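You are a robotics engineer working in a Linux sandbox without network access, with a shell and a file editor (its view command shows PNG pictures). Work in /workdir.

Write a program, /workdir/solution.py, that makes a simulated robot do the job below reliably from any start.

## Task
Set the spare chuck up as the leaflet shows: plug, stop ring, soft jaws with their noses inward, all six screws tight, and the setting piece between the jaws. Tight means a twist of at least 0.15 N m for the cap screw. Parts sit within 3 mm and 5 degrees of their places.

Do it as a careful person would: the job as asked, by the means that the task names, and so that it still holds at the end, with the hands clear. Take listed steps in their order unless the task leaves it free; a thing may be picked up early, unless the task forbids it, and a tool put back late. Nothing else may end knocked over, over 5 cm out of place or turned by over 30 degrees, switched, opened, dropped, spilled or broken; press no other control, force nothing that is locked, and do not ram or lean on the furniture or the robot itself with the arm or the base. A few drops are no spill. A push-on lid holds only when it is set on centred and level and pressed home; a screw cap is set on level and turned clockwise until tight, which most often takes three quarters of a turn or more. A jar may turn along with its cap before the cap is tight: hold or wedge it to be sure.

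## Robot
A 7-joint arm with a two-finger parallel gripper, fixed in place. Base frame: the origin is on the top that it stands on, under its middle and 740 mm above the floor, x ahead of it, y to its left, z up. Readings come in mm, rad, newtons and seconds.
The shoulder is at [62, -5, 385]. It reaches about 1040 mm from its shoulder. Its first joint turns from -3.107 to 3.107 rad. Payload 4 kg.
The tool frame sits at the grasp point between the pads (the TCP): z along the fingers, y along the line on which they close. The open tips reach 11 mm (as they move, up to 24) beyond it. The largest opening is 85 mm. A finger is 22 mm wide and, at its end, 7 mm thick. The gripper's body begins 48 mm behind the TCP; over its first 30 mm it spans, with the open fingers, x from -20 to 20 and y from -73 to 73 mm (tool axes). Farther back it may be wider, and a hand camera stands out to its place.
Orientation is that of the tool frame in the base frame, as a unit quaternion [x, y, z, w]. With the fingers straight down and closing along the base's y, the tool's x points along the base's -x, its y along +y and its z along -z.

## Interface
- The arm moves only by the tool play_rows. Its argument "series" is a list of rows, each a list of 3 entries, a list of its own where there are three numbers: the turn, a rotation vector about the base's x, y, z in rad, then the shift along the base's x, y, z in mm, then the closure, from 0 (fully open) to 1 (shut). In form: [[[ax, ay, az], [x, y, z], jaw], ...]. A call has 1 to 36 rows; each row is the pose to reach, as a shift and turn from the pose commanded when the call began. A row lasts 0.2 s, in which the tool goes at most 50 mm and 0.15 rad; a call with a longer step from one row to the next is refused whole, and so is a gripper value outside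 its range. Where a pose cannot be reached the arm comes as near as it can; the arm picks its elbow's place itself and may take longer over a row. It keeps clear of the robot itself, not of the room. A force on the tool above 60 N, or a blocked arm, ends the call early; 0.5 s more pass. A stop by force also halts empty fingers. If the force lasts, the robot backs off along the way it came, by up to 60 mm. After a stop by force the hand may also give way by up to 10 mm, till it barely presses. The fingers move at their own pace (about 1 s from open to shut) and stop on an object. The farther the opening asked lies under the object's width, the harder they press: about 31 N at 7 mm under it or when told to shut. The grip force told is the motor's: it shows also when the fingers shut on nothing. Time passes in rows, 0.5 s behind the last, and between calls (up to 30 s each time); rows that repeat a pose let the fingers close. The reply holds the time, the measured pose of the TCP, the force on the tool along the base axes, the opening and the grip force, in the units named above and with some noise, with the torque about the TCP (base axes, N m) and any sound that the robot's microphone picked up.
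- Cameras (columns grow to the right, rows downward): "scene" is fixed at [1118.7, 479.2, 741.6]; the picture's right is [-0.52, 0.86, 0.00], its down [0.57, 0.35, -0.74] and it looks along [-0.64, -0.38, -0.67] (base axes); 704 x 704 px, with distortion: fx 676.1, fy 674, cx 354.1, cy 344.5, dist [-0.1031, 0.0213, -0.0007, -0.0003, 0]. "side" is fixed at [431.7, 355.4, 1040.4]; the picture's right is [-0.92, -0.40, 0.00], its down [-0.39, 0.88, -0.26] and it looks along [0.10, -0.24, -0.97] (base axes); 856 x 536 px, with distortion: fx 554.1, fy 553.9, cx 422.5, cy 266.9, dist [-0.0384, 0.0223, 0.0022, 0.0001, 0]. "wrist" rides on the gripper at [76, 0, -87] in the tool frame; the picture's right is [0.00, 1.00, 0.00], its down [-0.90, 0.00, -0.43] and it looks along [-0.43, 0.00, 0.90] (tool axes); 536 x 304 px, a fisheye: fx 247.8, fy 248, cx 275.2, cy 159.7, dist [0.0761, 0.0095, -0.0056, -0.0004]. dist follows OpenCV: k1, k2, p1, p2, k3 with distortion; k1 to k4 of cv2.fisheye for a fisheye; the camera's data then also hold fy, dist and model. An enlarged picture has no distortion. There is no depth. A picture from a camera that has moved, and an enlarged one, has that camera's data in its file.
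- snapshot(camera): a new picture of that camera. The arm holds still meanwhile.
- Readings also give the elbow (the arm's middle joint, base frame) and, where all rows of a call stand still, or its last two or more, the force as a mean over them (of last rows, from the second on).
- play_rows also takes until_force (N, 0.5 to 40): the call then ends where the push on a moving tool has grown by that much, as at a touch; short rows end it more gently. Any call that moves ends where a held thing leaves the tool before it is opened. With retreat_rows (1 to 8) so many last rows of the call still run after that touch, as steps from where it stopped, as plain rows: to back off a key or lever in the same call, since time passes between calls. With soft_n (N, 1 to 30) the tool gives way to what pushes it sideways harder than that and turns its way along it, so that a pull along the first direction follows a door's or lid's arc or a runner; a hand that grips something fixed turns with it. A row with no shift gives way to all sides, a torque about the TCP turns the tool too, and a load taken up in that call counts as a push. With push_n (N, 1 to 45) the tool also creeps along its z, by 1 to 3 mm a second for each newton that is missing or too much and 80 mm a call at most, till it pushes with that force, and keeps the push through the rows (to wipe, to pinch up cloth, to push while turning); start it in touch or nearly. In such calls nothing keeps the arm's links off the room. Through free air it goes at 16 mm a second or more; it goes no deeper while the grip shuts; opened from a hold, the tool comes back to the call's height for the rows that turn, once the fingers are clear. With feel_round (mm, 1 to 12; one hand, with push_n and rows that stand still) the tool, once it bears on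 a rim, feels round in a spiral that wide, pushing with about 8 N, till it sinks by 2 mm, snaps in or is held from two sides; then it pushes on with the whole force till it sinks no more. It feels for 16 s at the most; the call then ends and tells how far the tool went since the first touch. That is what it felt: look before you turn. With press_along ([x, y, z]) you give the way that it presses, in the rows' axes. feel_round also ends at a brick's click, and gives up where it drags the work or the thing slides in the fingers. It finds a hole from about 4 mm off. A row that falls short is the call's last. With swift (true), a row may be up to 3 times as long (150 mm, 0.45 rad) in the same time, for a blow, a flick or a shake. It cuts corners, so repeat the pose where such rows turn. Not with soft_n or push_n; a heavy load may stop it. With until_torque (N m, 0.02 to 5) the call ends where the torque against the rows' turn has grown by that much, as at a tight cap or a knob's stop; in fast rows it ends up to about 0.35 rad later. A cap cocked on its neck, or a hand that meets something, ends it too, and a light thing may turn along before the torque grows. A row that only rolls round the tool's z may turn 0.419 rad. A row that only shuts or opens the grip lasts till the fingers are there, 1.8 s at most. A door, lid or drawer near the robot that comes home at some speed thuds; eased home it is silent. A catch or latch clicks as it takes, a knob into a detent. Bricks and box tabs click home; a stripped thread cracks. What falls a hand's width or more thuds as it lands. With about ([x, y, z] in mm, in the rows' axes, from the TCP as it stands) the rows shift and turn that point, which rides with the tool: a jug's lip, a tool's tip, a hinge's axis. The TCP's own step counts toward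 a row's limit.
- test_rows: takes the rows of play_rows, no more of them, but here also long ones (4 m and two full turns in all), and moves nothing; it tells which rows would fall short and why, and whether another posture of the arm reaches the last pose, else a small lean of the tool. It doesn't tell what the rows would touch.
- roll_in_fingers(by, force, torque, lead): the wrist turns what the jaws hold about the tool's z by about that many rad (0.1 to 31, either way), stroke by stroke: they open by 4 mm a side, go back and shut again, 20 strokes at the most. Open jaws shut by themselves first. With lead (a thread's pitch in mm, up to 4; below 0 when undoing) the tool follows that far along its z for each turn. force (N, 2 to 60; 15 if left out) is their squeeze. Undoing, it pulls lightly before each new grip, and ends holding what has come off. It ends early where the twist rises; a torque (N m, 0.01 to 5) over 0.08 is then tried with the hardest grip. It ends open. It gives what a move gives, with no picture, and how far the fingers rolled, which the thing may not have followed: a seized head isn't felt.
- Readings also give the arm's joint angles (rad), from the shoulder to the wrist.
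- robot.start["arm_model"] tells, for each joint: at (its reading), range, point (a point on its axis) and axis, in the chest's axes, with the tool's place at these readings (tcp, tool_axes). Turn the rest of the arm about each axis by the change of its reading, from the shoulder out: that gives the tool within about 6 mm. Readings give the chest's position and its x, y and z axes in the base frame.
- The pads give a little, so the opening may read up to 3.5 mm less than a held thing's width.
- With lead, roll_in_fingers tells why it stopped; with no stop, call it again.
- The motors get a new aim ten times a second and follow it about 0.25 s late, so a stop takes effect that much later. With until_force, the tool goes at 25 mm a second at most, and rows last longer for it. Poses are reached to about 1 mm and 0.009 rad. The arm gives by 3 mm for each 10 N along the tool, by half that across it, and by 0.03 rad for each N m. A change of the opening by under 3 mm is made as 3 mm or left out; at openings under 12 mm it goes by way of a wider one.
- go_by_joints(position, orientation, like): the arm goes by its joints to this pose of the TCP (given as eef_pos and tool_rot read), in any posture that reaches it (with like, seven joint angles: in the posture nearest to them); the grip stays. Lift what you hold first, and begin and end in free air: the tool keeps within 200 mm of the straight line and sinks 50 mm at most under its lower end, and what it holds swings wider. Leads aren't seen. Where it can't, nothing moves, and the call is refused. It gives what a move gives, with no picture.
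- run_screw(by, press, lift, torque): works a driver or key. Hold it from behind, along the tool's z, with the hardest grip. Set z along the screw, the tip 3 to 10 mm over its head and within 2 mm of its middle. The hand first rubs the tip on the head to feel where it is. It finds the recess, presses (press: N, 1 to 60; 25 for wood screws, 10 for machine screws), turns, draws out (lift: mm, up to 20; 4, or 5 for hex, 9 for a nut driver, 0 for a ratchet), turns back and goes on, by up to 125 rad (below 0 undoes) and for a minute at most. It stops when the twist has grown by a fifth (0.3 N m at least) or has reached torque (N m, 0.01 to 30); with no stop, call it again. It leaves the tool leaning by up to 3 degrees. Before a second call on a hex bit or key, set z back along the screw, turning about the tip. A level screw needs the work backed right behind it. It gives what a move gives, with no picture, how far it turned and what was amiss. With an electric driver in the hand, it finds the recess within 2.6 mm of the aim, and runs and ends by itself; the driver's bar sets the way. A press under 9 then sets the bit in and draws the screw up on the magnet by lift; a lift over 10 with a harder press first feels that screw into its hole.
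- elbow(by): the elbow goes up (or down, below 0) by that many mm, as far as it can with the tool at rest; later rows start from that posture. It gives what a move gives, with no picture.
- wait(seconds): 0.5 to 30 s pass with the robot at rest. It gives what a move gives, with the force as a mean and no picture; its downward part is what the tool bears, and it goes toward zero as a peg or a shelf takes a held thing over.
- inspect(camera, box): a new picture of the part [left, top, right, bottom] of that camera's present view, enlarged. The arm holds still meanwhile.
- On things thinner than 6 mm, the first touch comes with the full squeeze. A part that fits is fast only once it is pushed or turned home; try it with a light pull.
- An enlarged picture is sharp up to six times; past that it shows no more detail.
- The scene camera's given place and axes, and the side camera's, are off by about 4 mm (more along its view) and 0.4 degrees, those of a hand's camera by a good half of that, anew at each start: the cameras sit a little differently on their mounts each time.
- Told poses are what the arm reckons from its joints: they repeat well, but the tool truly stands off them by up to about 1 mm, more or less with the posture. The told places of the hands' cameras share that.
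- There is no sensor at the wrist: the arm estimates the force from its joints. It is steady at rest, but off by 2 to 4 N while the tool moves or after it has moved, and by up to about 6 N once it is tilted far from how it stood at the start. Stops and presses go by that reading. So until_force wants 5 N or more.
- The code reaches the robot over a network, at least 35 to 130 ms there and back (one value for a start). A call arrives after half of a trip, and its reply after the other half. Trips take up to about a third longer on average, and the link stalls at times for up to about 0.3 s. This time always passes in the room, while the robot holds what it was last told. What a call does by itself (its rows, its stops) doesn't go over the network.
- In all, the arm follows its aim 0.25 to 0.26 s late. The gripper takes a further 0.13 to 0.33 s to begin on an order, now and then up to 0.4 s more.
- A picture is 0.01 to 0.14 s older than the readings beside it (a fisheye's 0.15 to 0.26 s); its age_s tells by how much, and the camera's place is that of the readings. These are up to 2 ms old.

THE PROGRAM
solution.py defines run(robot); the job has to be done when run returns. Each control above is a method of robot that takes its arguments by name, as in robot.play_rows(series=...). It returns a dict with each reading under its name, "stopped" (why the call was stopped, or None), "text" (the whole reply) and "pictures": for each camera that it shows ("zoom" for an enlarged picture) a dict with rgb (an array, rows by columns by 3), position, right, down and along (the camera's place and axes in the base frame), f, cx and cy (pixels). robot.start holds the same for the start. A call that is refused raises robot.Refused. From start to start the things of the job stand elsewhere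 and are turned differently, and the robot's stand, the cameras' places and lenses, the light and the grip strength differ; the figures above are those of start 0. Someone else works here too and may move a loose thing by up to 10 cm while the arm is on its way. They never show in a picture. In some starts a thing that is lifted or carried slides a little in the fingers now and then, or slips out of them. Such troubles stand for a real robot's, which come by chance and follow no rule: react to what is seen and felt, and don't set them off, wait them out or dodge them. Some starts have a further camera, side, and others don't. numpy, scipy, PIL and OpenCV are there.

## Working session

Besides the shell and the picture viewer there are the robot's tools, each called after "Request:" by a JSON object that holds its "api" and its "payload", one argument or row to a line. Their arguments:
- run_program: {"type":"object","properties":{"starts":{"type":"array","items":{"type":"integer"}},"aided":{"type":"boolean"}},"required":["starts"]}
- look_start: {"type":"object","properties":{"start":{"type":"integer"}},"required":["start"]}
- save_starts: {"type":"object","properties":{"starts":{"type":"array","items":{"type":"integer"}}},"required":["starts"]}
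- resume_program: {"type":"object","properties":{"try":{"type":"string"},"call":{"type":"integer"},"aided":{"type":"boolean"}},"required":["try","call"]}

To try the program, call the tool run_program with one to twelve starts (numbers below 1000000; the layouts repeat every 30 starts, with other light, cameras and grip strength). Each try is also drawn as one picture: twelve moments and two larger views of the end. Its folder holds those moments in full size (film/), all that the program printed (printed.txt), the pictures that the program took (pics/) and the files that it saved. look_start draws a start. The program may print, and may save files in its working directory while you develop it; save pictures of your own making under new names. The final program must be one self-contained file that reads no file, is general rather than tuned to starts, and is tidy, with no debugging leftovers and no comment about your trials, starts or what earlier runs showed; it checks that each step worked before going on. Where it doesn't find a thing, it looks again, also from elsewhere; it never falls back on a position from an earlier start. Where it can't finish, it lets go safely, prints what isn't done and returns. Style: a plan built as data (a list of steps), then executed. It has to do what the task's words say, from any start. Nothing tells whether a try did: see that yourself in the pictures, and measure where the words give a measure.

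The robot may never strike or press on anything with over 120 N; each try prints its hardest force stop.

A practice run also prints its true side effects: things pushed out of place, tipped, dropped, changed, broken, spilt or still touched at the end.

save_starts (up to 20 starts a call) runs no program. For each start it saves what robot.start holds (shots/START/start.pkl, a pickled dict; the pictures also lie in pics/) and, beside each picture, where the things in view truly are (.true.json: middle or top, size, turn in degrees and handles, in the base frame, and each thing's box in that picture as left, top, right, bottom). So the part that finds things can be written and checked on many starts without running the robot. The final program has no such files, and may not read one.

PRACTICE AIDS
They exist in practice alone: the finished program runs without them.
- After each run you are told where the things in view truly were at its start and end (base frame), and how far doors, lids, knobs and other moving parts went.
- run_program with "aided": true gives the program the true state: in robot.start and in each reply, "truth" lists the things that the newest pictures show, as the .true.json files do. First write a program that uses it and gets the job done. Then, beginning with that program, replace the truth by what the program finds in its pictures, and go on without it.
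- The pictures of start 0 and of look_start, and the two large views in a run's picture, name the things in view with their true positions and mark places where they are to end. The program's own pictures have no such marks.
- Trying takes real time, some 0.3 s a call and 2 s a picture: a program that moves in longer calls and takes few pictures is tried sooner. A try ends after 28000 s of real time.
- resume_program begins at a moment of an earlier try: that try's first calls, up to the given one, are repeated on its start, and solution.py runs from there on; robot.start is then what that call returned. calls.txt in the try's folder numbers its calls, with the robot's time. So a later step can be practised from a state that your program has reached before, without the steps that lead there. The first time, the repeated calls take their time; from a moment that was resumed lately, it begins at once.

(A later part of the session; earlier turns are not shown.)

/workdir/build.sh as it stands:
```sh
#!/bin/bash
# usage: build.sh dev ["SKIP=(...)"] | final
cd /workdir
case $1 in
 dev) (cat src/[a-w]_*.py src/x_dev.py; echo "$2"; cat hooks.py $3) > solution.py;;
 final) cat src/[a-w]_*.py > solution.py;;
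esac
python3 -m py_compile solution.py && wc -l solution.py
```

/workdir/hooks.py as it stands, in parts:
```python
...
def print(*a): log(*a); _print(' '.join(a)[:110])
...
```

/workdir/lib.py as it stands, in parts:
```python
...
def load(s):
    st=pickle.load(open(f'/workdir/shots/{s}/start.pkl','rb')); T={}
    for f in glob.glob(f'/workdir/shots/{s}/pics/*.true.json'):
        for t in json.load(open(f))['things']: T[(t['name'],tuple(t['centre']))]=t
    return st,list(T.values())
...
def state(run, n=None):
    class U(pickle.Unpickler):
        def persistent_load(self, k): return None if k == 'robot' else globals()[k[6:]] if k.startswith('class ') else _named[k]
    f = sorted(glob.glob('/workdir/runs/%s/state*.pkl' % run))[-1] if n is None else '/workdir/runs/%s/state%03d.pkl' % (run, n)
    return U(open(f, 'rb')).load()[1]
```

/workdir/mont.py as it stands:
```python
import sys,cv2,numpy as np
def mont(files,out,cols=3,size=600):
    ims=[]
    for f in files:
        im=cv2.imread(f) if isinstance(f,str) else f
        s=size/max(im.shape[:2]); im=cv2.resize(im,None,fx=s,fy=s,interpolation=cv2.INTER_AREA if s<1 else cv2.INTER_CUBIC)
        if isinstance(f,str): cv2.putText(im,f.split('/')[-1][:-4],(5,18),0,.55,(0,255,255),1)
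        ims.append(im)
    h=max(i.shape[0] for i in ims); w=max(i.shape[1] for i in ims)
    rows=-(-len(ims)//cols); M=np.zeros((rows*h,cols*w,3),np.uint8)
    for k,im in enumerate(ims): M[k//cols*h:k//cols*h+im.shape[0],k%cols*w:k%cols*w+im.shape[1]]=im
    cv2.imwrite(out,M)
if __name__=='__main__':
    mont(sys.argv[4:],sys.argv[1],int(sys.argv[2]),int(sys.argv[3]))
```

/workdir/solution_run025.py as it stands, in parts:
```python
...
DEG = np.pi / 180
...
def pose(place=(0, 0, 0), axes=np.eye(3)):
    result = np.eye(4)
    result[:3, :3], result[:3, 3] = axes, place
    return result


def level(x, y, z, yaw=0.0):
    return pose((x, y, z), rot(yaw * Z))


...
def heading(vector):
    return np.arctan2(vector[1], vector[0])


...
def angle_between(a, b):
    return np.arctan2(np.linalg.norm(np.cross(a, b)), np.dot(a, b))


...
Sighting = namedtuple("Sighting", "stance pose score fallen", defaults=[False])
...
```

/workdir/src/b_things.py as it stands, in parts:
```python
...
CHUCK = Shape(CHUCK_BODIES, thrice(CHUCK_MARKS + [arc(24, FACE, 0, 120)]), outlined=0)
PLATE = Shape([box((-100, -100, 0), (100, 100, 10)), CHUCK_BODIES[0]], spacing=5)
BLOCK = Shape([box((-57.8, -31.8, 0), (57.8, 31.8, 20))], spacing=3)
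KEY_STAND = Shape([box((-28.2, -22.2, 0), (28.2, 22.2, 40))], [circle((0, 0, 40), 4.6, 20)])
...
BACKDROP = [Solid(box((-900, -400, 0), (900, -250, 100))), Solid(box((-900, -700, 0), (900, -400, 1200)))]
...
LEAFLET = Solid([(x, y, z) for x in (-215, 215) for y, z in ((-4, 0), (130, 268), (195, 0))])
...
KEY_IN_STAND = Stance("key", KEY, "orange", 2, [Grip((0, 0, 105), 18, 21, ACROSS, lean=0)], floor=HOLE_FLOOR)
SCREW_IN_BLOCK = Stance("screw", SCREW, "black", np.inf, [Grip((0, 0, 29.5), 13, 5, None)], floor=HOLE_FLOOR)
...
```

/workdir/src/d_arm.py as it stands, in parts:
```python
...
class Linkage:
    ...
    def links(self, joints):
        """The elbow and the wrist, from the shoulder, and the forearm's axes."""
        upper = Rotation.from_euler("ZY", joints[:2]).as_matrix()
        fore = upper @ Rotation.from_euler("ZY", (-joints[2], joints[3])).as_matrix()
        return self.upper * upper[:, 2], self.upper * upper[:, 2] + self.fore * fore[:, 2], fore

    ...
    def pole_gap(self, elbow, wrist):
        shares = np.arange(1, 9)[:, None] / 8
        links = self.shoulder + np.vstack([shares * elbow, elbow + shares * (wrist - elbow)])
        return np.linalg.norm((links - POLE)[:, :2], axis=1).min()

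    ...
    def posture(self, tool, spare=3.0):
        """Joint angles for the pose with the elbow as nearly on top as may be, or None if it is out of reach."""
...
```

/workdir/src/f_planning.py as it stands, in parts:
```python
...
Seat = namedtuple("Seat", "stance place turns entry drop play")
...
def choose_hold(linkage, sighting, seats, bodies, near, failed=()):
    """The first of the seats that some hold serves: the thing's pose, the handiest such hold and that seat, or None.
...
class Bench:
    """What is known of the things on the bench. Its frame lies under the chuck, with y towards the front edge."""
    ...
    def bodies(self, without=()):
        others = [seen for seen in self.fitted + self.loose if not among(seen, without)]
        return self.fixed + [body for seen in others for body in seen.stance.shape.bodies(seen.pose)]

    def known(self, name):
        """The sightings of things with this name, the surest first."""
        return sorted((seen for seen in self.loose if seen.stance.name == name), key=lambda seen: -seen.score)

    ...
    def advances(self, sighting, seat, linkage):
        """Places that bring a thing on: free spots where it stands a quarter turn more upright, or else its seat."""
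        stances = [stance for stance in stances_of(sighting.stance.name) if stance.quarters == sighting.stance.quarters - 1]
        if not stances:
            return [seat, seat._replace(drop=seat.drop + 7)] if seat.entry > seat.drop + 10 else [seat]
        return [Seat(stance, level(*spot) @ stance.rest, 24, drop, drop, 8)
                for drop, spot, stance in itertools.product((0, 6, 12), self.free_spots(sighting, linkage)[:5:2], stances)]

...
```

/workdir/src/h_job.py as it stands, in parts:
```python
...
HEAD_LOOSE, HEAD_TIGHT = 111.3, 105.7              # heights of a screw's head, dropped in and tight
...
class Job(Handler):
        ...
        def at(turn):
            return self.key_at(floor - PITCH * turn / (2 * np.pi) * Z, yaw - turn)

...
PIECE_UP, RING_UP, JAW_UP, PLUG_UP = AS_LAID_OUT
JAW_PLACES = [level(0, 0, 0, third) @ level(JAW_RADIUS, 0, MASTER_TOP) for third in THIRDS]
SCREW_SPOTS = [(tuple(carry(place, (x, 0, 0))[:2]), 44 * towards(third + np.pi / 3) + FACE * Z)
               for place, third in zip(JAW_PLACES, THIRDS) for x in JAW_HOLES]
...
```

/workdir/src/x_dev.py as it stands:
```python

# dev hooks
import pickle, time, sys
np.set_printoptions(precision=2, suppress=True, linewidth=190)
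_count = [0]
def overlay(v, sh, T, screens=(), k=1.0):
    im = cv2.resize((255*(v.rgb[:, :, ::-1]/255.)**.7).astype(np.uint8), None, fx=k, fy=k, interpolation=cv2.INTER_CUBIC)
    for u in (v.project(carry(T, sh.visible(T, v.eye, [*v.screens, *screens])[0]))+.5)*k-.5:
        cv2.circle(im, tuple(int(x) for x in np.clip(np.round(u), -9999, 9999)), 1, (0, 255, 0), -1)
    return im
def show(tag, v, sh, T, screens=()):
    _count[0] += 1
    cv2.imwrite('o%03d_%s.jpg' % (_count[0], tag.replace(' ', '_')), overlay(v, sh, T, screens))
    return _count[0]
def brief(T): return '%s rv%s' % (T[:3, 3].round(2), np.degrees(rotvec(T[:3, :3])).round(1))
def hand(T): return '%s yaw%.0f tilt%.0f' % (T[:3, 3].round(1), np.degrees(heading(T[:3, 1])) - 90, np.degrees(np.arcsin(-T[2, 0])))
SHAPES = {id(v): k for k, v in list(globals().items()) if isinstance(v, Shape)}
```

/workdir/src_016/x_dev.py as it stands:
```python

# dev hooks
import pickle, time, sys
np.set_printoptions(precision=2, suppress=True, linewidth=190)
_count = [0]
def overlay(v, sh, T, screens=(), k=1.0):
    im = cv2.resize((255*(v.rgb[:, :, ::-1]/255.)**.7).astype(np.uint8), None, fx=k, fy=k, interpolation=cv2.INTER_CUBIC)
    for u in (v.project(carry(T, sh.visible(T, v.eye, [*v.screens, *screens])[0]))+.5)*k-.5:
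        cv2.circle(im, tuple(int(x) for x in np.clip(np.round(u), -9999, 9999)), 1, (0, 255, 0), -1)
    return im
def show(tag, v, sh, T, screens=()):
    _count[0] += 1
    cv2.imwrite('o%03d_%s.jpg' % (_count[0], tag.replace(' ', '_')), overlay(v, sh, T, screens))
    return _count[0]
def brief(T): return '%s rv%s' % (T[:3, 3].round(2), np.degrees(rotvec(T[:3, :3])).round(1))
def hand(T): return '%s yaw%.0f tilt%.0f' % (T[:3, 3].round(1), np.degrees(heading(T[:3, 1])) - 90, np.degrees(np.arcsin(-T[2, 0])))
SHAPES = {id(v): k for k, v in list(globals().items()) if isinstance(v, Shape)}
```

```bash
cd /workdir && cat > tmp/a.py <<'E'
exec(open('/workdir/lib.py').read())
import time
job=state('027_start14'); L=job.arm.linkage
for s in [int(a) for a in sys.argv[1:]]:
    st,T=load(s); F,leaf=pickle.load(open('tmp/frame%d.pkl'%s,'rb'))
    b=Bench(); b.frame=F
    chuck=job.chuck.copy(); chuck[:2,3]=F[:2,3]
    b.fixed+=[LEAFLET.at(leaf),*(x.at(F) for x in BACKDROP)]+CHUCK.bodies(chuck)+PLATE.bodies(F)[:1]
    for t in T:
        if 'key' in t['name']:
            p=level(*t['centre'][:2],0,t['yaw']*DEG); b.loose.append(Sighting(KEY_IN_STAND,p@KEY_IN_STAND.rest,.9)); b.fixed+=KEY_STAND.bodies(p)
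        if t['name']=='setting piece': b.loose.append(Sighting(PIECE_UP,level(*t['centre'][:2],0),.9))
    S=[t for t in T if t['name']=='cap screw']; c=np.mean([t['centre'] for t in S],axis=0); b.fixed+=BLOCK.bodies(level(*c[:2],0,heading(F[:3,0])))
    b.loose+=[Sighting(SCREW_IN_BLOCK,level(*t['centre'][:2],6),.9) for t in S]
    b.fitted=[Sighting(JAW_UP,chuck@p,2) for p in JAW_PLACES]
    out=[]
    for sg in b.known('screw'):
        seat=Seat(SCREW_IN_BLOCK, chuck@level(*SCREW_SPOTS[0][0], HEAD_LOOSE - 33), 24, 29, 7, 3)
        r=choose_hold(L,sg,b.advances(sg,seat,L),b.bodies(without=[sg]),job.home)
        if r is None: out.append('NONE'); continue
        tool=r[0]@r[1].tool; j=L.posture(tool)
        out.append('%s t%.0f q1 %.2f q3 %.1f gap%.0f'%(sg.pose[:2,3].round(),angle_between(-Z,tool[:3,2])/DEG,j[0],j[2],L.pole_gap(*L.links(j)[:2])))
    print(s,*out,sep=' | ')
E
(python3 tmp/a.py 14 26 2 5  > tmp/o1 & python3 tmp/a.py 24 25 7 12 15 > tmp/o2; wait); cat tmp/o1 tmp/o2 | cut -c1-300
```

```text
14 | [109. 368.] t0 q1 1.44 q3 -0.0 gap131 | [ 86. 345.] t0 q1 1.25 q3 -0.3 gap157 | [ 64. 322.] t0 q1 1.31 q3 -0.3 gap150 | [134. 342.] t0 q1 1.36 q3 -0.0 gap143 | [112. 320.] t0 q1 1.41 q3 -0.0 gap135 | [ 89. 297.] t0 q1 1.22 q3 -0.3 gap160
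26 | [109. 368.] t0 q1 1.44 q3 -0.0 gap131 | [ 86. 345.] t0 q1 1.25 q3 -0.3 gap157 | [ 64. 322.] t0 q1 1.31 q3 -0.3 gap150 | [134. 342.] t0 q1 1.36 q3 -0.0 gap143 | [112. 320.] t0 q1 1.41 q3 -0.0 gap135 | [ 89. 297.] t0 q1 1.22 q3 -0.3 gap160
2 | [180. 297.] t0 q1 1.19 q3 0.0 gap164 | [157. 274.] t0 q1 1.23 q3 0.0 gap159 | [134. 252.] t0 q1 1.29 q3 -0.0 gap153 | [205. 271.] t0 q1 1.08 q3 0.0 gap176 | [182. 249.] t0 q1 1.12 q3 -0.0 gap172 | [160. 226.] t0 q1 1.15 q3 -0.0 gap168
5 | [180. 297.] t0 q1 1.19 q3 0.0 gap164 | [157. 274.] t0 q1 1.23 q3 0.0 gap159 | [134. 252.] t0 q1 1.29 q3 -0.0 gap153 | [205. 271.] t0 q1 1.08 q3 0.0 gap176 | [182. 249.] t0 q1 1.12 q3 -0.0 gap172 | [160. 226.] t0 q1 1.15 q3 -0.0 gap168
24 | [109. 368.] t0 q1 1.44 q3 -0.0 gap131 | [ 86. 345.] t0 q1 1.25 q3 -0.3 gap157 | [ 64. 322.] t0 q1 1.31 q3 -0.3 gap150 | [134. 342.] t0 q1 1.36 q3 -0.0 gap143 | [112. 320.] t0 q1 1.41 q3 -0.0 gap135 | [ 89. 297.] t0 q1 1.22 q3 -0.3 gap160
25 | [144. 332.] t0 q1 1.32 q3 -0.0 gap148 | [122. 310.] t0 q1 1.37 q3 0.0 gap141 | [ 99. 287.] t0 q1 1.44 q3 -0.0 gap131 | [170. 307.] t0 q1 1.23 q3 -0.0 gap159 | [147. 284.] t0 q1 1.27 q3 -0.0 gap154 | [125. 262.] t0 q1 1.33 q3 0.0 gap148
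7 | [215. 262.] t0 q1 1.04 q3 -0.0 gap179 | [192. 239.] t0 q1 1.07 q3 0.0 gap177 | [170. 216.] t6 q1 1.09 q3 -0.0 gap174 | [240. 236.] t0 q1 0.92 q3 -0.0 gap188 | [218. 214.] t0 q1 0.94 q3 -0.0 gap187 | [195. 191.] t6 q1 0.97 q3 0.0 gap184
12 | [180. 297.] t0 q1 1.19 q3 0.0 gap164 | [157. 274.] t0 q1 1.23 q3 0.0 gap159 | [134. 252.] t0 q1 1.29 q3 -0.0 gap153 | [205. 271.] t0 q1 1.08 q3 0.0 gap176 | [182. 249.] t0 q1 1.12 q3 -0.0 gap172 | [160. 226.] t0 q1 1.15 q3 -0.0 gap168
15 | [180. 297.] t0 q1 1.19 q3 0.0 gap164 | [157. 274.] t0 q1 1.23 q3 0.0 gap159 | [134. 252.] t0 q1 1.29 q3 -0.0 gap153 | [205. 271.] t0 q1 1.08 q3 0.0 gap176 | [182. 249.] t0 q1 1.12 q3 -0.0 gap172 | [160. 226.] t0 q1 1.15 q3 -0.0 gap168
```

```bash
cd /workdir && ./build.sh dev && ls runs/027_start27 | grep -v '^o[0-9]\|^state'
```

```text
2101 solution.py
calls.txt
film
film.png
fits.pkl
log.txt
pics
printed.txt
solution.py
```

Request:
{"api": "run_program", "payload": {
  "starts": [53,55,56,57,58,44,54,45]
}}

```text
start 53: the program ran to its end; ended at 1276 s after 512 calls; force stops 0; side effects: none; picture: runs/028_start53/film.png
truly, at the start (base frame, mm): bore plug middle [871.0, 78.0, 15.0], turned -19.0 degrees; stop ring middle [835.0, -125.0, 8.0], turned -20.0 degrees; setting piece middle [177.0, 47.0, 20.0], turned -34.0 degrees; soft jaw middle [641.0, 159.0, 14.0], turned -83.0 degrees; soft jaw middle [720.0, 67.0, 14.0], turned -178.0 degrees; soft jaw middle [740.0, -33.0, 14.0], turned -10.0 degrees; cap screw middle [337.0, 133.0, 23.0], turned 0.0 degrees; cap screw middle [305.0, 133.0, 23.0], turned 0.0 degrees; cap screw middle [273.0, 133.0, 23.0], turned 0.0 degrees; cap screw middle [337.0, 97.0, 23.0], turned 0.0 degrees; cap screw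 middle [305.0, 97.0, 23.0], turned 0.0 degrees; cap screw middle [273.0, 97.0, 23.0], turned 0.0 degrees; leaflet middle [506.0, -300.0, 133.0], turned -177.0 degrees; t-handle hex key middle [320.0, -50.0, 64.0], turned 180.0 degrees
truly, at the end (base frame, mm): bore plug middle [520.0, -10.0, 69.0], turned 140.0 degrees; stop ring middle [520.0, -10.0, 78.0], turned -143.0 degrees; setting piece middle [520.0, -10.0, 106.0], turned -19.0 degrees; soft jaw middle [570.0, 19.0, 93.0], turned 30.0 degrees; soft jaw middle [470.0, 19.0, 93.0], turned 150.0 degrees; soft jaw middle [520.0, -68.0, 93.0], turned -90.0 degrees; cap screw middle [520.0, -84.0, 89.0], turned 175.0 degrees; cap screw middle [456.0, 27.0, 89.0], turned -161.0 degrees; cap screw middle [584.0, 27.0, 89.0], turned -173.0 degrees; cap screw middle [520.0, -56.0, 89.0], turned -172.0 degrees; cap screw middle [480.0, 13.0, 89.0], turned -166.0 degrees; cap screw middle [560.0, 13.0, 89.0], turned 171.0 degrees; t-handle hex key middle [320.0, -50.0, 64.0], turned -179.0 degrees; leaflet middle [506.0, -300.0, 133.0], turned -177.0 degrees
The chuck is set up.

start 55: the program ran to its end; ended at 1292 s after 528 calls; force stops 0; side effects: none; picture: runs/028_start55/film.png
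truly, at the start (base frame, mm): bore plug middle [534.0, 688.0, 15.0], turned 62.0 degrees; stop ring middle [619.0, 516.0, 8.0], turned 56.0 degrees; setting piece middle [296.0, 119.0, 20.0], turned 20.0 degrees; soft jaw middle [429.0, 601.0, 14.0], turned 84.0 degrees; soft jaw middle [359.0, 558.0, 14.0], turned -12.0 degrees; soft jaw middle [586.0, 347.0, 14.0], turned 7.0 degrees; cap screw middle [144.0, 332.0, 23.0], turned 45.0 degrees; cap screw middle [122.0, 310.0, 23.0], turned 45.0 degrees; cap screw middle [99.0, 287.0, 23.0], turned 45.0 degrees; cap screw middle [170.0, 307.0, 23.0], turned 45.0 degrees; cap screw middle [147.0, 284.0, 23.0], turned 45.0 degrees; cap screw middle [125.0, 262.0, 23.0], turned 45.0 degrees; t-handle hex key middle [262.0, 191.0, 64.0], turned -135.0 degrees
truly, at the end (base frame, mm): bore plug middle [375.0, 361.0, 69.0], turned -139.0 degrees; stop ring middle [375.0, 361.0, 78.0], turned 30.0 degrees; setting piece middle [376.0, 361.0, 106.0], turned 81.0 degrees; soft jaw middle [390.0, 417.0, 93.0], turned 75.0 degrees; soft jaw middle [416.0, 320.0, 93.0], turned -45.0 degrees; soft jaw middle [319.0, 346.0, 93.0], turned -165.0 degrees; cap screw middle [303.0, 341.0, 89.0], turned -124.0 degrees; cap screw middle [394.0, 432.0, 89.0], turned -127.0 degrees; cap screw middle [427.0, 308.0, 89.0], turned -117.0 degrees; cap screw middle [330.0, 349.0, 89.0], turned -125.0 degrees; cap screw middle [387.0, 405.0, 89.0], turned -125.0 degrees; cap screw middle [407.0, 328.0, 89.0], turned -134.0 degrees; t-handle hex key middle [262.0, 191.0, 64.0], turned -135.0 degrees; leaflet middle [578.0, 124.0, 133.0], turned -137.0 degrees
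The chuck is set up.

start 56: the program ran to its end; ended at 1261 s after 518 calls; force stops 0; side effects: none; picture: runs/028_start56/film.png
truly, at the start (base frame, mm): bore plug middle [496.0, 687.0, 15.0], turned 64.0 degrees; stop ring middle [579.0, 610.0, 8.0], turned 67.0 degrees; setting piece middle [149.0, 83.0, 20.0], turned 60.0 degrees; soft jaw middle [332.0, 595.0, 14.0], turned 70.0 degrees; soft jaw middle [405.0, 577.0, 14.0], turned -133.0 degrees; soft jaw middle [512.0, 558.0, 14.0], turned 179.0 degrees; cap screw middle [109.0, 368.0, 23.0], turned 45.0 degrees; cap screw middle [86.0, 345.0, 23.0], turned 45.0 degrees; cap screw middle [64.0, 322.0, 23.0], turned 45.0 degrees; cap screw middle [134.0, 342.0, 23.0], turned 45.0 degrees; cap screw middle [112.0, 320.0, 23.0], turned 45.0 degrees; cap screw middle [89.0, 297.0, 23.0], turned 45.0 degrees; leaflet middle [587.0, 294.0, 133.0], turned -129.0 degrees; t-handle hex key middle [226.0, 226.0, 64.0], turned -135.0 degrees
truly, at the end (base frame, mm): bore plug middle [340.0, 396.0, 69.0], turned -139.0 degrees; stop ring middle [340.0, 396.0, 78.0], turned 29.0 degrees; setting piece middle [340.0, 396.0, 106.0], turned 118.0 degrees; soft jaw middle [355.0, 452.0, 93.0], turned 75.0 degrees; soft jaw middle [381.0, 355.0, 93.0], turned -45.0 degrees; soft jaw middle [284.0, 381.0, 93.0], turned -165.0 degrees; cap screw middle [268.0, 377.0, 89.0], turned -126.0 degrees; cap screw middle [359.0, 467.0, 89.0], turned -124.0 degrees; cap screw middle [392.0, 344.0, 89.0], turned -128.0 degrees; cap screw middle [295.0, 384.0, 89.0], turned -127.0 degrees; cap screw middle [351.0, 440.0, 89.0], turned -111.0 degrees; cap screw middle [372.0, 363.0, 89.0],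 turned -129.0 degrees; t-handle hex key middle [226.0, 226.0, 64.0], turned -135.0 degrees; leaflet middle [587.0, 294.0, 133.0], turned -129.0 degrees
The chuck is set up.

start 57: the program ran to its end; ended at 101 s after 93 calls; force stops 0; side effects: none; picture: runs/028_start57/film.png
truly, at the start (base frame, mm): bore plug middle [906.0, 53.0, 15.0], turned 95.0 degrees; stop ring middle [842.0, -110.0, 8.0], turned 34.0 degrees; setting piece middle [216.0, -101.0, 20.0], turned -6.0 degrees; soft jaw middle [711.0, 139.0, 14.0], turned -29.0 degrees; soft jaw middle [672.0, 79.0, 14.0], turned -177.0 degrees; soft jaw middle [749.0, 57.0, 14.0], turned -9.0 degrees; cap screw middle [337.0, 133.0, 23.0], turned 0.0 degrees; cap screw middle [305.0, 133.0, 23.0], turned 0.0 degrees; cap screw middle [273.0, 133.0, 23.0], turned 0.0 degrees; cap screw middle [337.0, 97.0, 23.0], turned 0.0 degrees; cap screw middle [305.0, 97.0, 23.0], turned 0.0 degrees; cap screw middle [273.0, 97.0, 23.0], turned 0.0 degrees; t-handle hex key middle [320.0, -50.0, 64.0], turned 180.0 degrees
truly, at the end (base frame, mm): bore plug middle [906.0, 53.0, 15.0], turned 95.0 degrees; stop ring middle [842.0, -110.0, 8.0], turned 34.0 degrees; setting piece middle [216.0, -101.0, 20.0], turned -6.0 degrees; soft jaw middle [711.0, 139.0, 14.0], turned -29.0 degrees; soft jaw middle [672.0, 79.0, 14.0], turned -177.0 degrees; soft jaw middle [749.0, 57.0, 14.0], turned -9.0 degrees; cap screw middle [337.0, 133.0, 23.0], turned 0.0 degrees; cap screw middle [305.0, 133.0, 23.0], turned 0.0 degrees; cap screw middle [273.0, 133.0, 23.0], turned 0.0 degrees; cap screw middle [337.0, 97.0, 23.0], turned 0.0 degrees; cap screw middle [305.0, 97.0, 23.0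], turned 0.0 degrees; cap screw middle [273.0, 97.0, 23.0], turned 0.0 degrees; t-handle hex key middle [320.0, -50.0, 64.0], turned 180.0 degrees
Trying to find the parts: the key stand could not be measured.
Trying to find the parts: the key stand could not be measured.
Trying to find the parts: the key stand could not be measured.
Trying to find the parts: the key stand could not be measured.
Trying to find the parts: the key stand could not be measured.
Trying to find the parts: the key stand could not be measured.
Trying to find the parts: the key stand could not be measured.
Trying to find the parts: the key stand could not be measured.
Trying to find the parts: the key stand could not be measured.
Trying to find the parts: the key stand could not be measured.
Not done: find the parts; make sure of the plug; make sure of the stop ring; make sure of the soft jaw; make s

start 58: the program ran to its end; ended at 1250 s after 514 calls; force stops 0; side effects: none; picture: runs/028_start58/film.png
truly, at the start (base frame, mm): bore plug middle [832.0, 81.0, 15.0], turned 22.0 degrees; stop ring middle [829.0, -124.0, 8.0], turned -25.0 degrees; setting piece middle [194.0, -52.0, 20.0], turned 4.0 degrees; soft jaw middle [659.0, 134.0, 14.0], turned -18.0 degrees; soft jaw middle [698.0, 4.0, 14.0], turned 153.0 degrees; soft jaw middle [683.0, -91.0, 14.0], turned 67.0 degrees; cap screw middle [337.0, 133.0, 23.0], turned 0.0 degrees; cap screw middle [305.0, 133.0, 23.0], turned 0.0 degrees; cap screw middle [273.0, 133.0, 23.0], turned 0.0 degrees; cap screw middle [337.0, 97.0, 23.0], turned 0.0 degrees; cap screw middle [305.0, 97.0, 23.0], turned 0.0 degrees; cap screw middle [273.0, 97.0, 23.0], turned 0.0 degrees; t-handle hex key middle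 [320.0, -50.0, 64.0], turned 180.0 degrees
truly, at the end (base frame, mm): bore plug middle [520.0, -10.0, 69.0], turned 19.0 degrees; stop ring middle [520.0, -10.0, 78.0], turned -45.0 degrees; setting piece middle [520.0, -10.0, 106.0], turned 55.0 degrees; soft jaw middle [470.0, 19.0, 93.0], turned 150.0 degrees; soft jaw middle [570.0, 19.0, 93.0], turned 30.0 degrees; soft jaw middle [520.0, -68.0, 93.0], turned -90.0 degrees; cap screw middle [520.0, -84.0, 89.0], turned 165.0 degrees; cap screw middle [456.0, 27.0, 89.0], turned -173.0 degrees; cap screw middle [584.0, 27.0, 89.0], turned 167.0 degrees; cap screw middle [520.0, -56.0, 89.0], turned -175.0 degrees; cap screw middle [480.0, 13.0, 89.0], turned 173.0 degrees; cap screw middle [560.0, 13.0, 89.0], turned 178.0 degrees; t-handle hex key middle [320.0, -51.0, 64.0], turned 180.0 degrees; leaflet middle [482.0, -254.0, 133.0], turned 176.0 degrees
The chuck is set up.

start 44: the program ran to its end; ended at 1284 s after 517 calls; force stops 0; side effects: none; picture: runs/028_start44/film.png
truly, at the start (base frame, mm): bore plug middle [445.0, 679.0, 15.0], turned 42.0 degrees; stop ring middle [576.0, 647.0, 8.0], turned 48.0 degrees; setting piece middle [195.0, 130.0, 20.0], turned 43.0 degrees; soft jaw middle [323.0, 619.0, 14.0], turned 60.0 degrees; soft jaw middle [401.0, 558.0, 14.0], turned -117.0 degrees; soft jaw middle [500.0, 514.0, 14.0], turned -171.0 degrees; cap screw middle [109.0, 368.0, 23.0], turned 45.0 degrees; cap screw middle [86.0, 345.0, 23.0], turned 45.0 degrees; cap screw middle [64.0, 322.0, 23.0], turned 45.0 degrees; cap screw middle [134.0, 342.0, 23.0], turned 45.0 degrees; cap screw middle [112.0, 320.0, 23.0], turned 45.0 degrees; cap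 screw middle [89.0, 297.0, 23.0], turned 45.0 degrees; leaflet middle [538.0, 210.0, 133.0], turned -119.0 degrees; t-handle hex key middle [226.0, 226.0, 64.0], turned -135.0 degrees
truly, at the end (base frame, mm): bore plug middle [340.0, 396.0, 69.0], turned 47.0 degrees; stop ring middle [340.0, 396.0, 78.0], turned -121.0 degrees; setting piece middle [339.0, 396.0, 106.0], turned 73.0 degrees; soft jaw middle [381.0, 355.0, 93.0], turned -45.0 degrees; soft jaw middle [355.0, 452.0, 93.0], turned 75.0 degrees; soft jaw middle [284.0, 381.0, 93.0], turned -165.0 degrees; cap screw middle [268.0, 377.0, 89.0], turned -147.0 degrees; cap screw middle [359.0, 467.0, 89.0], turned -128.0 degrees; cap screw middle [392.0, 344.0, 89.0], turned -126.0 degrees; cap screw middle [295.0, 384.0, 89.0], turned -131.0 degrees; cap screw middle [351.0, 440.0, 89.0], turned -108.0 degrees; cap screw middle [372.0, 363.0, 89.0], turned -122.0 degrees; t-handle hex key middle [226.0, 225.0, 64.0], turned -135.0 degrees; leaflet middle [538.0, 210.0, 133.0], turned -119.0 degrees
The chuck is set up.

start 54: the program ran to its end; ended at 1884 s after 829 calls; force stops 0; side effects: none; picture: runs/028_start54/film.png
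truly, at the start (base frame, mm): bore plug middle [460.0, 715.0, 15.0], turned 56.0 degrees; stop ring middle [650.0, 590.0, 8.0], turned 159.0 degrees; setting piece middle [185.0, 118.0, 20.0], turned 14.0 degrees; soft jaw middle [332.0, 624.0, 14.0], turned 31.0 degrees; soft jaw middle [483.0, 573.0, 14.0], turned -105.0 degrees; soft jaw middle [563.0, 509.0, 14.0], turned 16.0 degrees; cap screw middle [109.0, 368.0, 23.0], turned 45.0 degrees; cap screw middle [86.0, 345.0, 23.0], turned 45.0 degrees; cap screw middle [64.0, 322.0, 23.0], turned 45.0 degrees; cap screw middle [134.0, 342.0, 23.0], turned 45.0 degrees; cap screw middle [112.0, 320.0, 23.0], turned 45.0 degrees; cap screw middle [89.0, 297.0, 23.0], turned 45.0 degrees; t-handle hex key middle [226.0, 226.0, 64.0], turned -135.0 degrees
truly, at the end (base frame, mm): bore plug middle [340.0, 396.0, 69.0], turned -143.0 degrees; stop ring middle [339.0, 396.0, 78.0], turned -5.0 degrees; setting piece middle [339.0, 396.0, 106.0], turned 48.0 degrees; soft jaw middle [381.0, 355.0, 93.0], turned -45.0 degrees; soft jaw middle [283.0, 381.0, 93.0], turned -165.0 degrees; soft jaw middle [355.0, 452.0, 93.0], turned 75.0 degrees; cap screw middle [268.0, 377.0, 89.0], turned -144.0 degrees; cap screw middle [359.0, 467.0, 89.0], turned -130.0 degrees; cap screw middle [392.0, 344.0, 89.0], turned -134.0 degrees; cap screw middle [295.0, 384.0, 89.0], turned -125.0 degrees; cap screw middle [351.0, 440.0, 89.0], turned -109.0 degrees; cap screw middle [372.0, 363.0, 89.0], turned -127.0 degrees; t-handle hex key middle [227.0, 226.0, 64.0], turned -136.0 degrees; leaflet middle [497.0, 223.0, 133.0], turned -131.0 degrees
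Trying to set soft jaw 1, nose inward: the soft jaw slipped out of the fingers.
Trying to set soft jaw 1, nose inward: the soft jaw slipped out of the fingers.
Trying to set soft jaw 3, nose inward: the soft jaw slipped out of the fingers.
The chuck is set up.

start 45: the program ran to its end; ended at 1251 s after 506 calls; force stops 0; side effects: none; picture: runs/028_start45/film.png
truly, at the start (base frame, mm): bore plug middle [565.0, 663.0, 15.0], turned 143.0 degrees; stop ring middle [706.0, 450.0, 8.0], turned 86.0 degrees; setting piece middle [255.0, 56.0, 20.0], turned 75.0 degrees; soft jaw middle [438.0, 576.0, 14.0], turned -109.0 degrees; soft jaw middle [541.0, 396.0, 14.0], turned 135.0 degrees; soft jaw middle [648.0, 363.0, 14.0], turned -69.0 degrees; cap screw middle [180.0, 297.0, 23.0], turned 45.0 degrees; cap screw middle [157.0, 274.0, 23.0], turned 45.0 degrees; cap screw middle [134.0, 252.0, 23.0], turned 45.0 degrees; cap screw middle [205.0, 271.0, 23.0], turned 45.0 degrees; cap screw middle [182.0, 249.0, 23.0], turned 45.0 degrees; cap screw middle [160.0, 226.0, 23.0], turned 45.0 degrees
truly, at the end (base frame, mm): bore plug middle [410.0, 325.0, 69.0], turned -53.0 degrees; stop ring middle [410.0, 325.0, 78.0], turned -71.0 degrees; setting piece middle [410.0, 326.0, 106.0], turned 111.0 degrees; soft jaw middle [425.0, 381.0, 93.0], turned 75.0 degrees; soft jaw middle [354.0, 310.0, 93.0], turned -165.0 degrees; soft jaw middle [451.0, 284.0, 93.0], turned -45.0 degrees; cap screw middle [339.0, 306.0, 89.0], turned -116.0 degrees; cap screw middle [429.0, 397.0, 89.0], turned -127.0 degrees; cap screw middle [463.0, 273.0, 89.0], turned -135.0 degrees; cap screw middle [366.0, 313.0, 89.0], turned -131.0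 degrees; cap screw middle [422.0, 370.0, 89.0], turned -119.0 degrees; cap screw middle [443.0, 293.0, 89.0], turned -128.0 degrees; t-handle hex key middle [296.0, 155.0, 64.0], turned -135.0 degrees; leaflet middle [625.0, 81.0, 133.0], turned -141.0 degrees
The chuck is set up.
```

```bash
cd /workdir; sed -n 14,32p runs/028_start57/log.txt | cut -c1-200; python3 mont.py tmp/v.png 3 520 runs/028_start57/pics/000_scene.png runs/028_start57/pics/000_side.png runs/028_start57/o00[5-8]*
```

```text
  o005 measure_chuck CHUCK q0.27 at [521.34  -9.88  -0.  ] rv[-0.  -0.  29.2] d[ 3.91  1.06 -0.  ] dr[-0.  -0.  -0.5] 
  chuck [519.13  -9.48  -0.  ] rv[-0.   0.1 30.3] mount [ 76.99   0.74 -94.29] rv[-19.5 -19.8  88.4] q0.77
== find the parts  (call 12, t 25, wall 28)
  o006 find_parts CHUCK q0.62 at [518.74  -6.27  -0.  ] rv[-0.1  0.  30.3] d[-0.37  3.26  0.  ] dr[-0.1  0.  -0. ] 
  o007 find_parts CHUCK q0.29 at [518.46 -14.1   -0.  ] rv[ 0.  -0.  30.6] d[-0.68 -4.61  0.  ] dr[ 0.  -0.   0.3] 
    #13 t29.7 go_b [328.8 131.2 182.1] yaw30 tilt-25 e[-0.7  0.3  0.1] F[-0.5, -2.2, 1.2] Mz0.06 w85.0 g0 q3,7[ 0.4 -2.8]  
    #14 t30.5 play1 [329.2 131.1 182.3] yaw30 tilt-25 e[-0.3  0.2  0.3] F[-0.7, -2.3, 1.4] Mz0.08 w85.0 g0 q3,7[ 0.4 -2.8]  
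  o008 measure_holder BLOCK q0.69 at [303.6  114.95   0.  ] rv[-0.   0.   0.3] d[-0.19 -0.94  0.  ] dr[-0.  -0.   0.4] 
    #17 t34.4 go_b [381.4 162.3 182. ] yaw60 tilt-25 e[-0.1  0.3 -0. ] F[-2.5, -1.2, 0.1] Mz0.34 w85.0 g0 q3,7[ 0.  -2.8]  
    #18 t35.2 play1 [381.2 162.3 182.2] yaw60 tilt-25 e[-0.3  0.3  0.2] F[-2.6, -1.4, 0.4] Mz0.34 w85.0 g0 q3,7[ 0.  -2.8]  
  o009 measure_holder KEY_STAND q0.17 at [363.24 137.6    0.  ] rv[ 0.   0.  45.3] d[-3.48  1.41 -0.  ] dr[ -0.    0.  -44.9] 
Trying to find the parts: the key stand could not be measured.
== find the parts  (call 20, t 35, wall 45)
  o010 find_parts CHUCK q0.62 at [518.74  -6.27  -0.  ] rv[-0.1  0.  30.3] d[-0.37  3.26  0.  ] dr[-0.1  0.  -0. ] 
  o011 find_parts CHUCK q0.29 at [518.46 -14.1   -0.  ] rv[ 0.  -0.  30.6] d[-0.68 -4.61  0.  ] dr[ 0.  -0.   0.3] 
    #21 t38.2 go_b [303.5 146.3 181.9] yaw90 tilt-25 e[-0.1  0.7 -0.1] F[-0.7, 1.4, -0.3] Mz0.15 w85.0 g0 q3,7[ 0.  -2.7]  
    #22 t39.0 play1 [303.7 146.  181.8] yaw90 tilt-25 e[ 0.1  0.4 -0.2] F[-0.4, 1.0, -0.6] Mz0.14 w85.0 g0 q3,7[ 0.  -2.7]  
  o012 measure_holder BLOCK q0.78 at [303.65 114.96   0.  ] rv[-0.   0.   0.2] d[-0.14 -0.93  0.  ] dr[-0.   0.   0.3] 
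    #25 t42.4 go_b [366.6 165.1 181.3] yaw90 tilt-25 e[ 0.  -0.8 -0.7] F[-1.8, 0.3, 1.3] Mz0.26 w85.0 g0 q3,7[ 0.  -2.6]  
```

View /workdir/tmp/v.png

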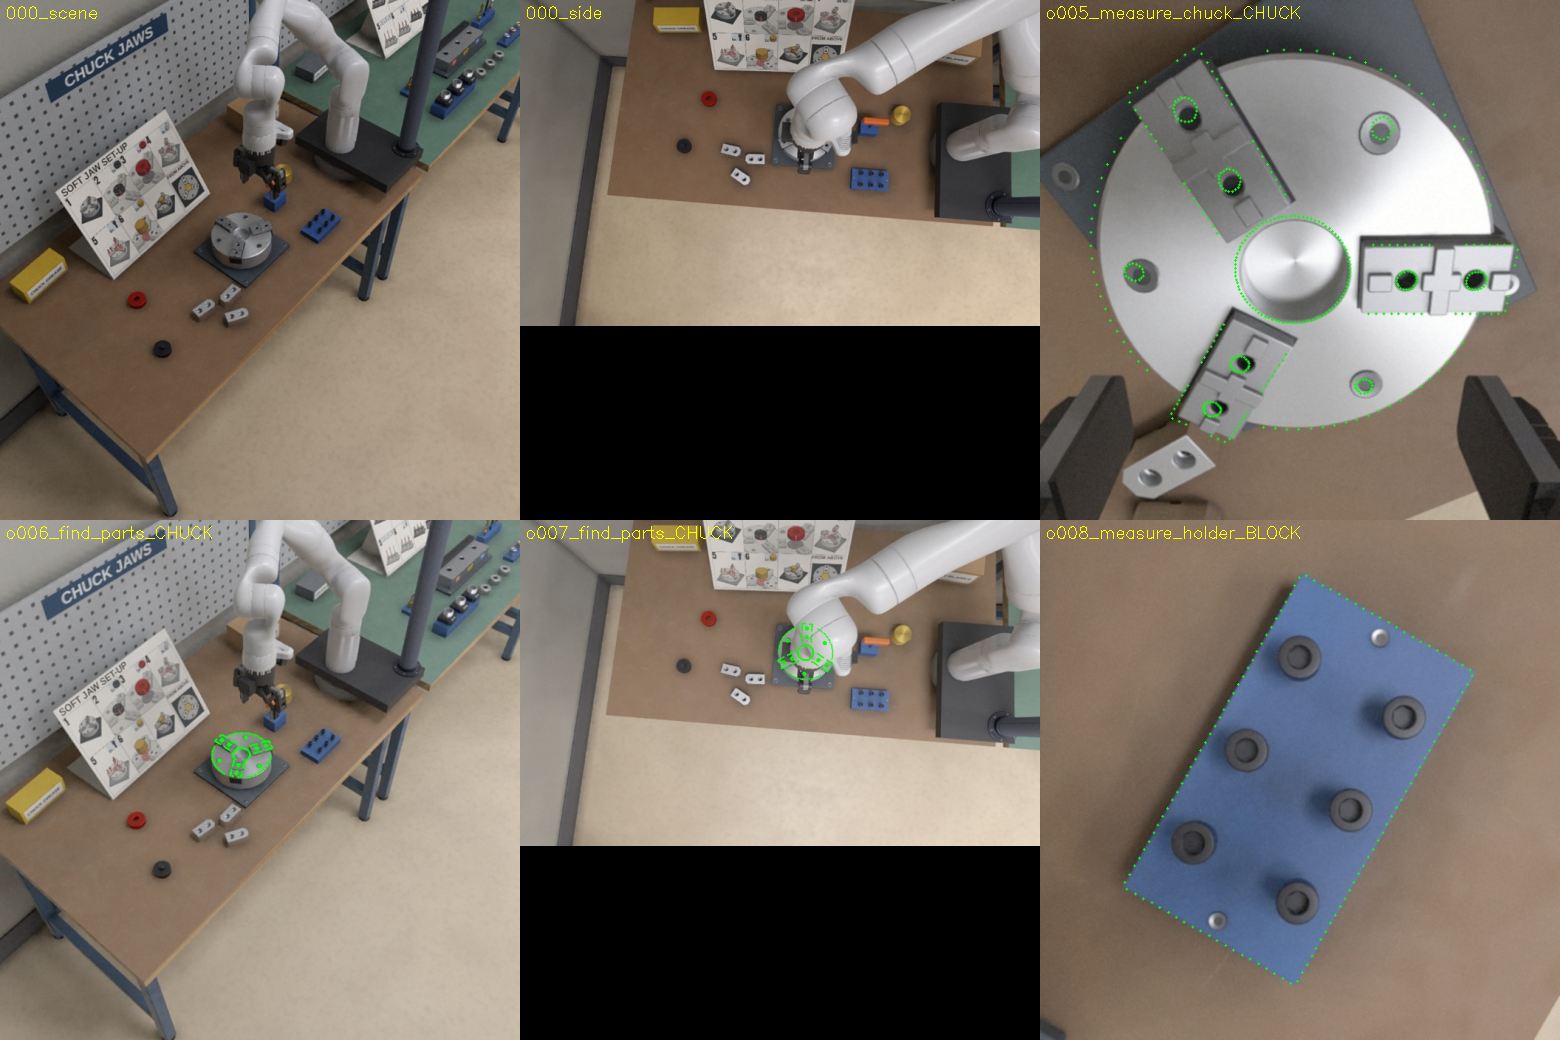

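Request:
{"api": "save_starts", "payload": {
  "starts": [57,60,61,62,63,64,65,66,67,68,69,70,71,72,73,74,75,76,77,78]
}}

```text
shots/57: start.pkl, pics/000_scene.true.json, pics/000_wrist.true.json, pics/000_side.true.json
shots/60: start.pkl, pics/000_scene.true.json, pics/000_wrist.true.json, pics/000_side.true.json
shots/61: start.pkl, pics/000_scene.true.json, pics/000_wrist.true.json, pics/000_side.true.json
shots/62: start.pkl, pics/000_scene.true.json, pics/000_wrist.true.json, pics/000_side.true.json
shots/63: start.pkl, pics/000_scene.true.json, pics/000_wrist.true.json, pics/000_side.true.json
shots/64: start.pkl, pics/000_scene.true.json, pics/000_wrist.true.json, pics/000_side.true.json
shots/65: start.pkl, pics/000_scene.true.json, pics/000_wrist.true.json, pics/000_side.true.json
shots/66: start.pkl, pics/000_scene.true.json, pics/000_wrist.true.json, pics/000_side.true.json
shots/67: start.pkl, pics/000_scene.true.json, pics/000_wrist.true.json, pics/000_side.true.json
shots/68: start.pkl, pics/000_scene.true.json, pics/000_wrist.true.json, pics/000_side.true.json
shots/69: start.pkl, pics/000_scene.true.json, pics/000_wrist.true.json, pics/000_side.true.json
shots/70: start.pkl, pics/000_scene.true.json, pics/000_wrist.true.json, pics/000_side.true.json
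shots/71: start.pkl, pics/000_scene.true.json, pics/000_wrist.true.json, pics/000_side.true.json
shots/72: start.pkl, pics/000_scene.true.json, pics/000_wrist.true.json, pics/000_side.true.json
shots/73: start.pkl, pics/000_scene.true.json, pics/000_wrist.true.json, pics/000_side.true.json
shots/74: start.pkl, pics/000_scene.true.json, pics/000_wrist.true.json, pics/000_side.true.json
shots/75: start.pkl, pics/000_scene.true.json, pics/000_wrist.true.json, pics/000_side.true.json
shots/76: start.pkl, pics/000_scene.true.json, pics/000_wrist.true.json, pics/000_side.true.json
shots/77: start.pkl, pics/000_scene.true.json, pics/000_wrist.true.json, pics/000_side.true.json
shots/78: start.pkl, pics/000_scene.true.json, pics/000_wrist.true.json, pics/000_side.true.json
```

```bash
cd /workdir && grep -h "measure_holder" runs/02[2-8]*/log.txt | awk '{print $3,$4}' | sort | uniq -c | awk '{printf "%s %s x%s; ", $2,$3,$1}'; echo; grep -h "  chuck " runs/02[2-8]*/log.txt | awk '{print $NF}' | sort | tr '\n' ' '
```

```text
BLOCK q0.57 x2; BLOCK q0.58 x1; BLOCK q0.60 x1; BLOCK q0.65 x1; BLOCK q0.67 x1; BLOCK q0.68 x1; BLOCK q0.69 x3; BLOCK q0.71 x1; BLOCK q0.74 x2; BLOCK q0.75 x2; BLOCK q0.76 x1; BLOCK q0.77 x1; BLOCK q0.78 x3; BLOCK q0.79 x1; BLOCK q0.80 x2; BLOCK q0.81 x1; BLOCK q0.82 x1; BLOCK q0.91 x1; BLOCK q0.97 x2; BLOCK q1.00 x7; KEY_STAND q0.12 x1; KEY_STAND q0.14 x4; KEY_STAND q0.15 x1; KEY_STAND q0.17 x3; KEY_STAND q0.18 x1; KEY_STAND q0.73 x1; KEY_STAND q0.74 x1; KEY_STAND q0.84 x2; KEY_STAND q0.88 x1; KEY_STAND q0.89 x1; KEY_STAND q0.92 x2; KEY_STAND q0.93 x3; KEY_STAND q0.95 x10; KEY_STAND q0.96 x1; KEY_STAND q0.97 x1; KEY_STAND q0.99 x2; 
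q0.76 q0.76 q0.76 q0.76 q0.76 q0.77 q0.77 q0.77 q0.77 q0.77 q0.77 q0.77 q0.78 q0.78 q0.78 q0.78 q0.78 q0.79 q0.79 q0.79 q0.80 q0.80 q0.80 q0.80 q0.81 q0.81 
```

Request:
{"api": "save_starts", "payload": {
  "starts": [79,80,81,82,83,84,85,86,87,88,89,90,91,92,93,94,95,96,97,98]
}}

```text
shots/79: start.pkl, pics/000_scene.true.json, pics/000_wrist.true.json, pics/000_side.true.json
shots/80: start.pkl, pics/000_scene.true.json, pics/000_wrist.true.json, pics/000_side.true.json
shots/81: start.pkl, pics/000_scene.true.json, pics/000_wrist.true.json, pics/000_side.true.json
shots/82: start.pkl, pics/000_scene.true.json, pics/000_wrist.true.json, pics/000_side.true.json
shots/83: start.pkl, pics/000_scene.true.json, pics/000_wrist.true.json, pics/000_side.true.json
shots/84: start.pkl, pics/000_scene.true.json, pics/000_wrist.true.json, pics/000_side.true.json
shots/85: start.pkl, pics/000_scene.true.json, pics/000_wrist.true.json, pics/000_side.true.json
shots/86: start.pkl, pics/000_scene.true.json, pics/000_wrist.true.json, pics/000_side.true.json
shots/87: start.pkl, pics/000_scene.true.json, pics/000_wrist.true.json, pics/000_side.true.json
shots/88: start.pkl, pics/000_scene.true.json, pics/000_wrist.true.json, pics/000_side.true.json
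shots/89: start.pkl, pics/000_scene.true.json, pics/000_wrist.true.json, pics/000_side.true.json
shots/90: start.pkl, pics/000_scene.true.json, pics/000_wrist.true.json, pics/000_side.true.json
shots/91: start.pkl, pics/000_scene.true.json, pics/000_wrist.true.json, pics/000_side.true.json
shots/92: start.pkl, pics/000_scene.true.json, pics/000_wrist.true.json, pics/000_side.true.json
shots/93: start.pkl, pics/000_scene.true.json, pics/000_wrist.true.json, pics/000_side.true.json
shots/94: start.pkl, pics/000_scene.true.json, pics/000_wrist.true.json, pics/000_side.true.json
shots/95: start.pkl, pics/000_scene.true.json, pics/000_wrist.true.json, pics/000_side.true.json
shots/96: start.pkl, pics/000_scene.true.json, pics/000_wrist.true.json, pics/000_side.true.json
shots/97: start.pkl, pics/000_scene.true.json, pics/000_wrist.true.json, pics/000_side.true.json
shots/98: start.pkl, pics/000_scene.true.json, pics/000_wrist.true.json, pics/000_side.true.json
```

Request:
{"api": "save_starts", "payload": {
  "starts": [99,100,101,102,103,104,105,106,107,108,109,110,111,112,113,114,115,116,117,118]
}}

```text
shots/99: start.pkl, pics/000_scene.true.json, pics/000_wrist.true.json, pics/000_side.true.json
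shots/100: start.pkl, pics/000_scene.true.json, pics/000_wrist.true.json, pics/000_side.true.json
shots/101: start.pkl, pics/000_scene.true.json, pics/000_wrist.true.json, pics/000_side.true.json
shots/102: start.pkl, pics/000_scene.true.json, pics/000_wrist.true.json, pics/000_side.true.json
shots/103: start.pkl, pics/000_scene.true.json, pics/000_wrist.true.json, pics/000_side.true.json
shots/104: start.pkl, pics/000_scene.true.json, pics/000_wrist.true.json, pics/000_side.true.json
shots/105: start.pkl, pics/000_scene.true.json, pics/000_wrist.true.json, pics/000_side.true.json
shots/106: start.pkl, pics/000_scene.true.json, pics/000_wrist.true.json, pics/000_side.true.json
shots/107: start.pkl, pics/000_scene.true.json, pics/000_wrist.true.json, pics/000_side.true.json
shots/108: start.pkl, pics/000_scene.true.json, pics/000_wrist.true.json, pics/000_side.true.json
shots/109: start.pkl, pics/000_scene.true.json, pics/000_wrist.true.json, pics/000_side.true.json
shots/110: start.pkl, pics/000_scene.true.json, pics/000_wrist.true.json, pics/000_side.true.json
shots/111: start.pkl, pics/000_scene.true.json, pics/000_wrist.true.json, pics/000_side.true.json
shots/112: start.pkl, pics/000_scene.true.json, pics/000_wrist.true.json, pics/000_side.true.json
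shots/113: start.pkl, pics/000_scene.true.json, pics/000_wrist.true.json, pics/000_side.true.json
shots/114: start.pkl, pics/000_scene.true.json, pics/000_wrist.true.json, pics/000_side.true.json
shots/115: start.pkl, pics/000_scene.true.json, pics/000_wrist.true.json, pics/000_side.true.json
shots/116: start.pkl, pics/000_scene.true.json, pics/000_wrist.true.json, pics/000_side.true.json
shots/117: start.pkl, pics/000_scene.true.json, pics/000_wrist.true.json, pics/000_side.true.json
shots/118: start.pkl, pics/000_scene.true.json, pics/000_wrist.true.json, pics/000_side.true.json
```

Request:
{"api": "save_starts", "payload": {
  "starts": [119,120,121,122,123,124,125,126,127,128,129,130,131,132,133,134,135,136,137,138]
}}

```text
shots/119: start.pkl, pics/000_scene.true.json, pics/000_wrist.true.json, pics/000_side.true.json
shots/120: start.pkl, pics/000_scene.true.json, pics/000_wrist.true.json, pics/000_side.true.json
shots/121: start.pkl, pics/000_scene.true.json, pics/000_wrist.true.json, pics/000_side.true.json
shots/122: start.pkl, pics/000_scene.true.json, pics/000_wrist.true.json, pics/000_side.true.json
shots/123: start.pkl, pics/000_scene.true.json, pics/000_wrist.true.json, pics/000_side.true.json
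shots/124: start.pkl, pics/000_scene.true.json, pics/000_wrist.true.json, pics/000_side.true.json
shots/125: start.pkl, pics/000_scene.true.json, pics/000_wrist.true.json, pics/000_side.true.json
shots/126: start.pkl, pics/000_scene.true.json, pics/000_wrist.true.json, pics/000_side.true.json
shots/127: start.pkl, pics/000_scene.true.json, pics/000_wrist.true.json, pics/000_side.true.json
shots/128: start.pkl, pics/000_scene.true.json, pics/000_wrist.true.json, pics/000_side.true.json
shots/129: start.pkl, pics/000_scene.true.json, pics/000_wrist.true.json, pics/000_side.true.json
shots/130: start.pkl, pics/000_scene.true.json, pics/000_wrist.true.json, pics/000_side.true.json
shots/131: start.pkl, pics/000_scene.true.json, pics/000_wrist.true.json, pics/000_side.true.json
shots/132: start.pkl, pics/000_scene.true.json, pics/000_wrist.true.json, pics/000_side.true.json
shots/133: start.pkl, pics/000_scene.true.json, pics/000_wrist.true.json, pics/000_side.true.json
shots/134: start.pkl, pics/000_scene.true.json, pics/000_wrist.true.json, pics/000_side.true.json
shots/135: start.pkl, pics/000_scene.true.json, pics/000_wrist.true.json, pics/000_side.true.json
shots/136: start.pkl, pics/000_scene.true.json, pics/000_wrist.true.json, pics/000_side.true.json
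shots/137: start.pkl, pics/000_scene.true.json, pics/000_wrist.true.json, pics/000_side.true.json
shots/138: start.pkl, pics/000_scene.true.json, pics/000_wrist.true.json, pics/000_side.true.json
```

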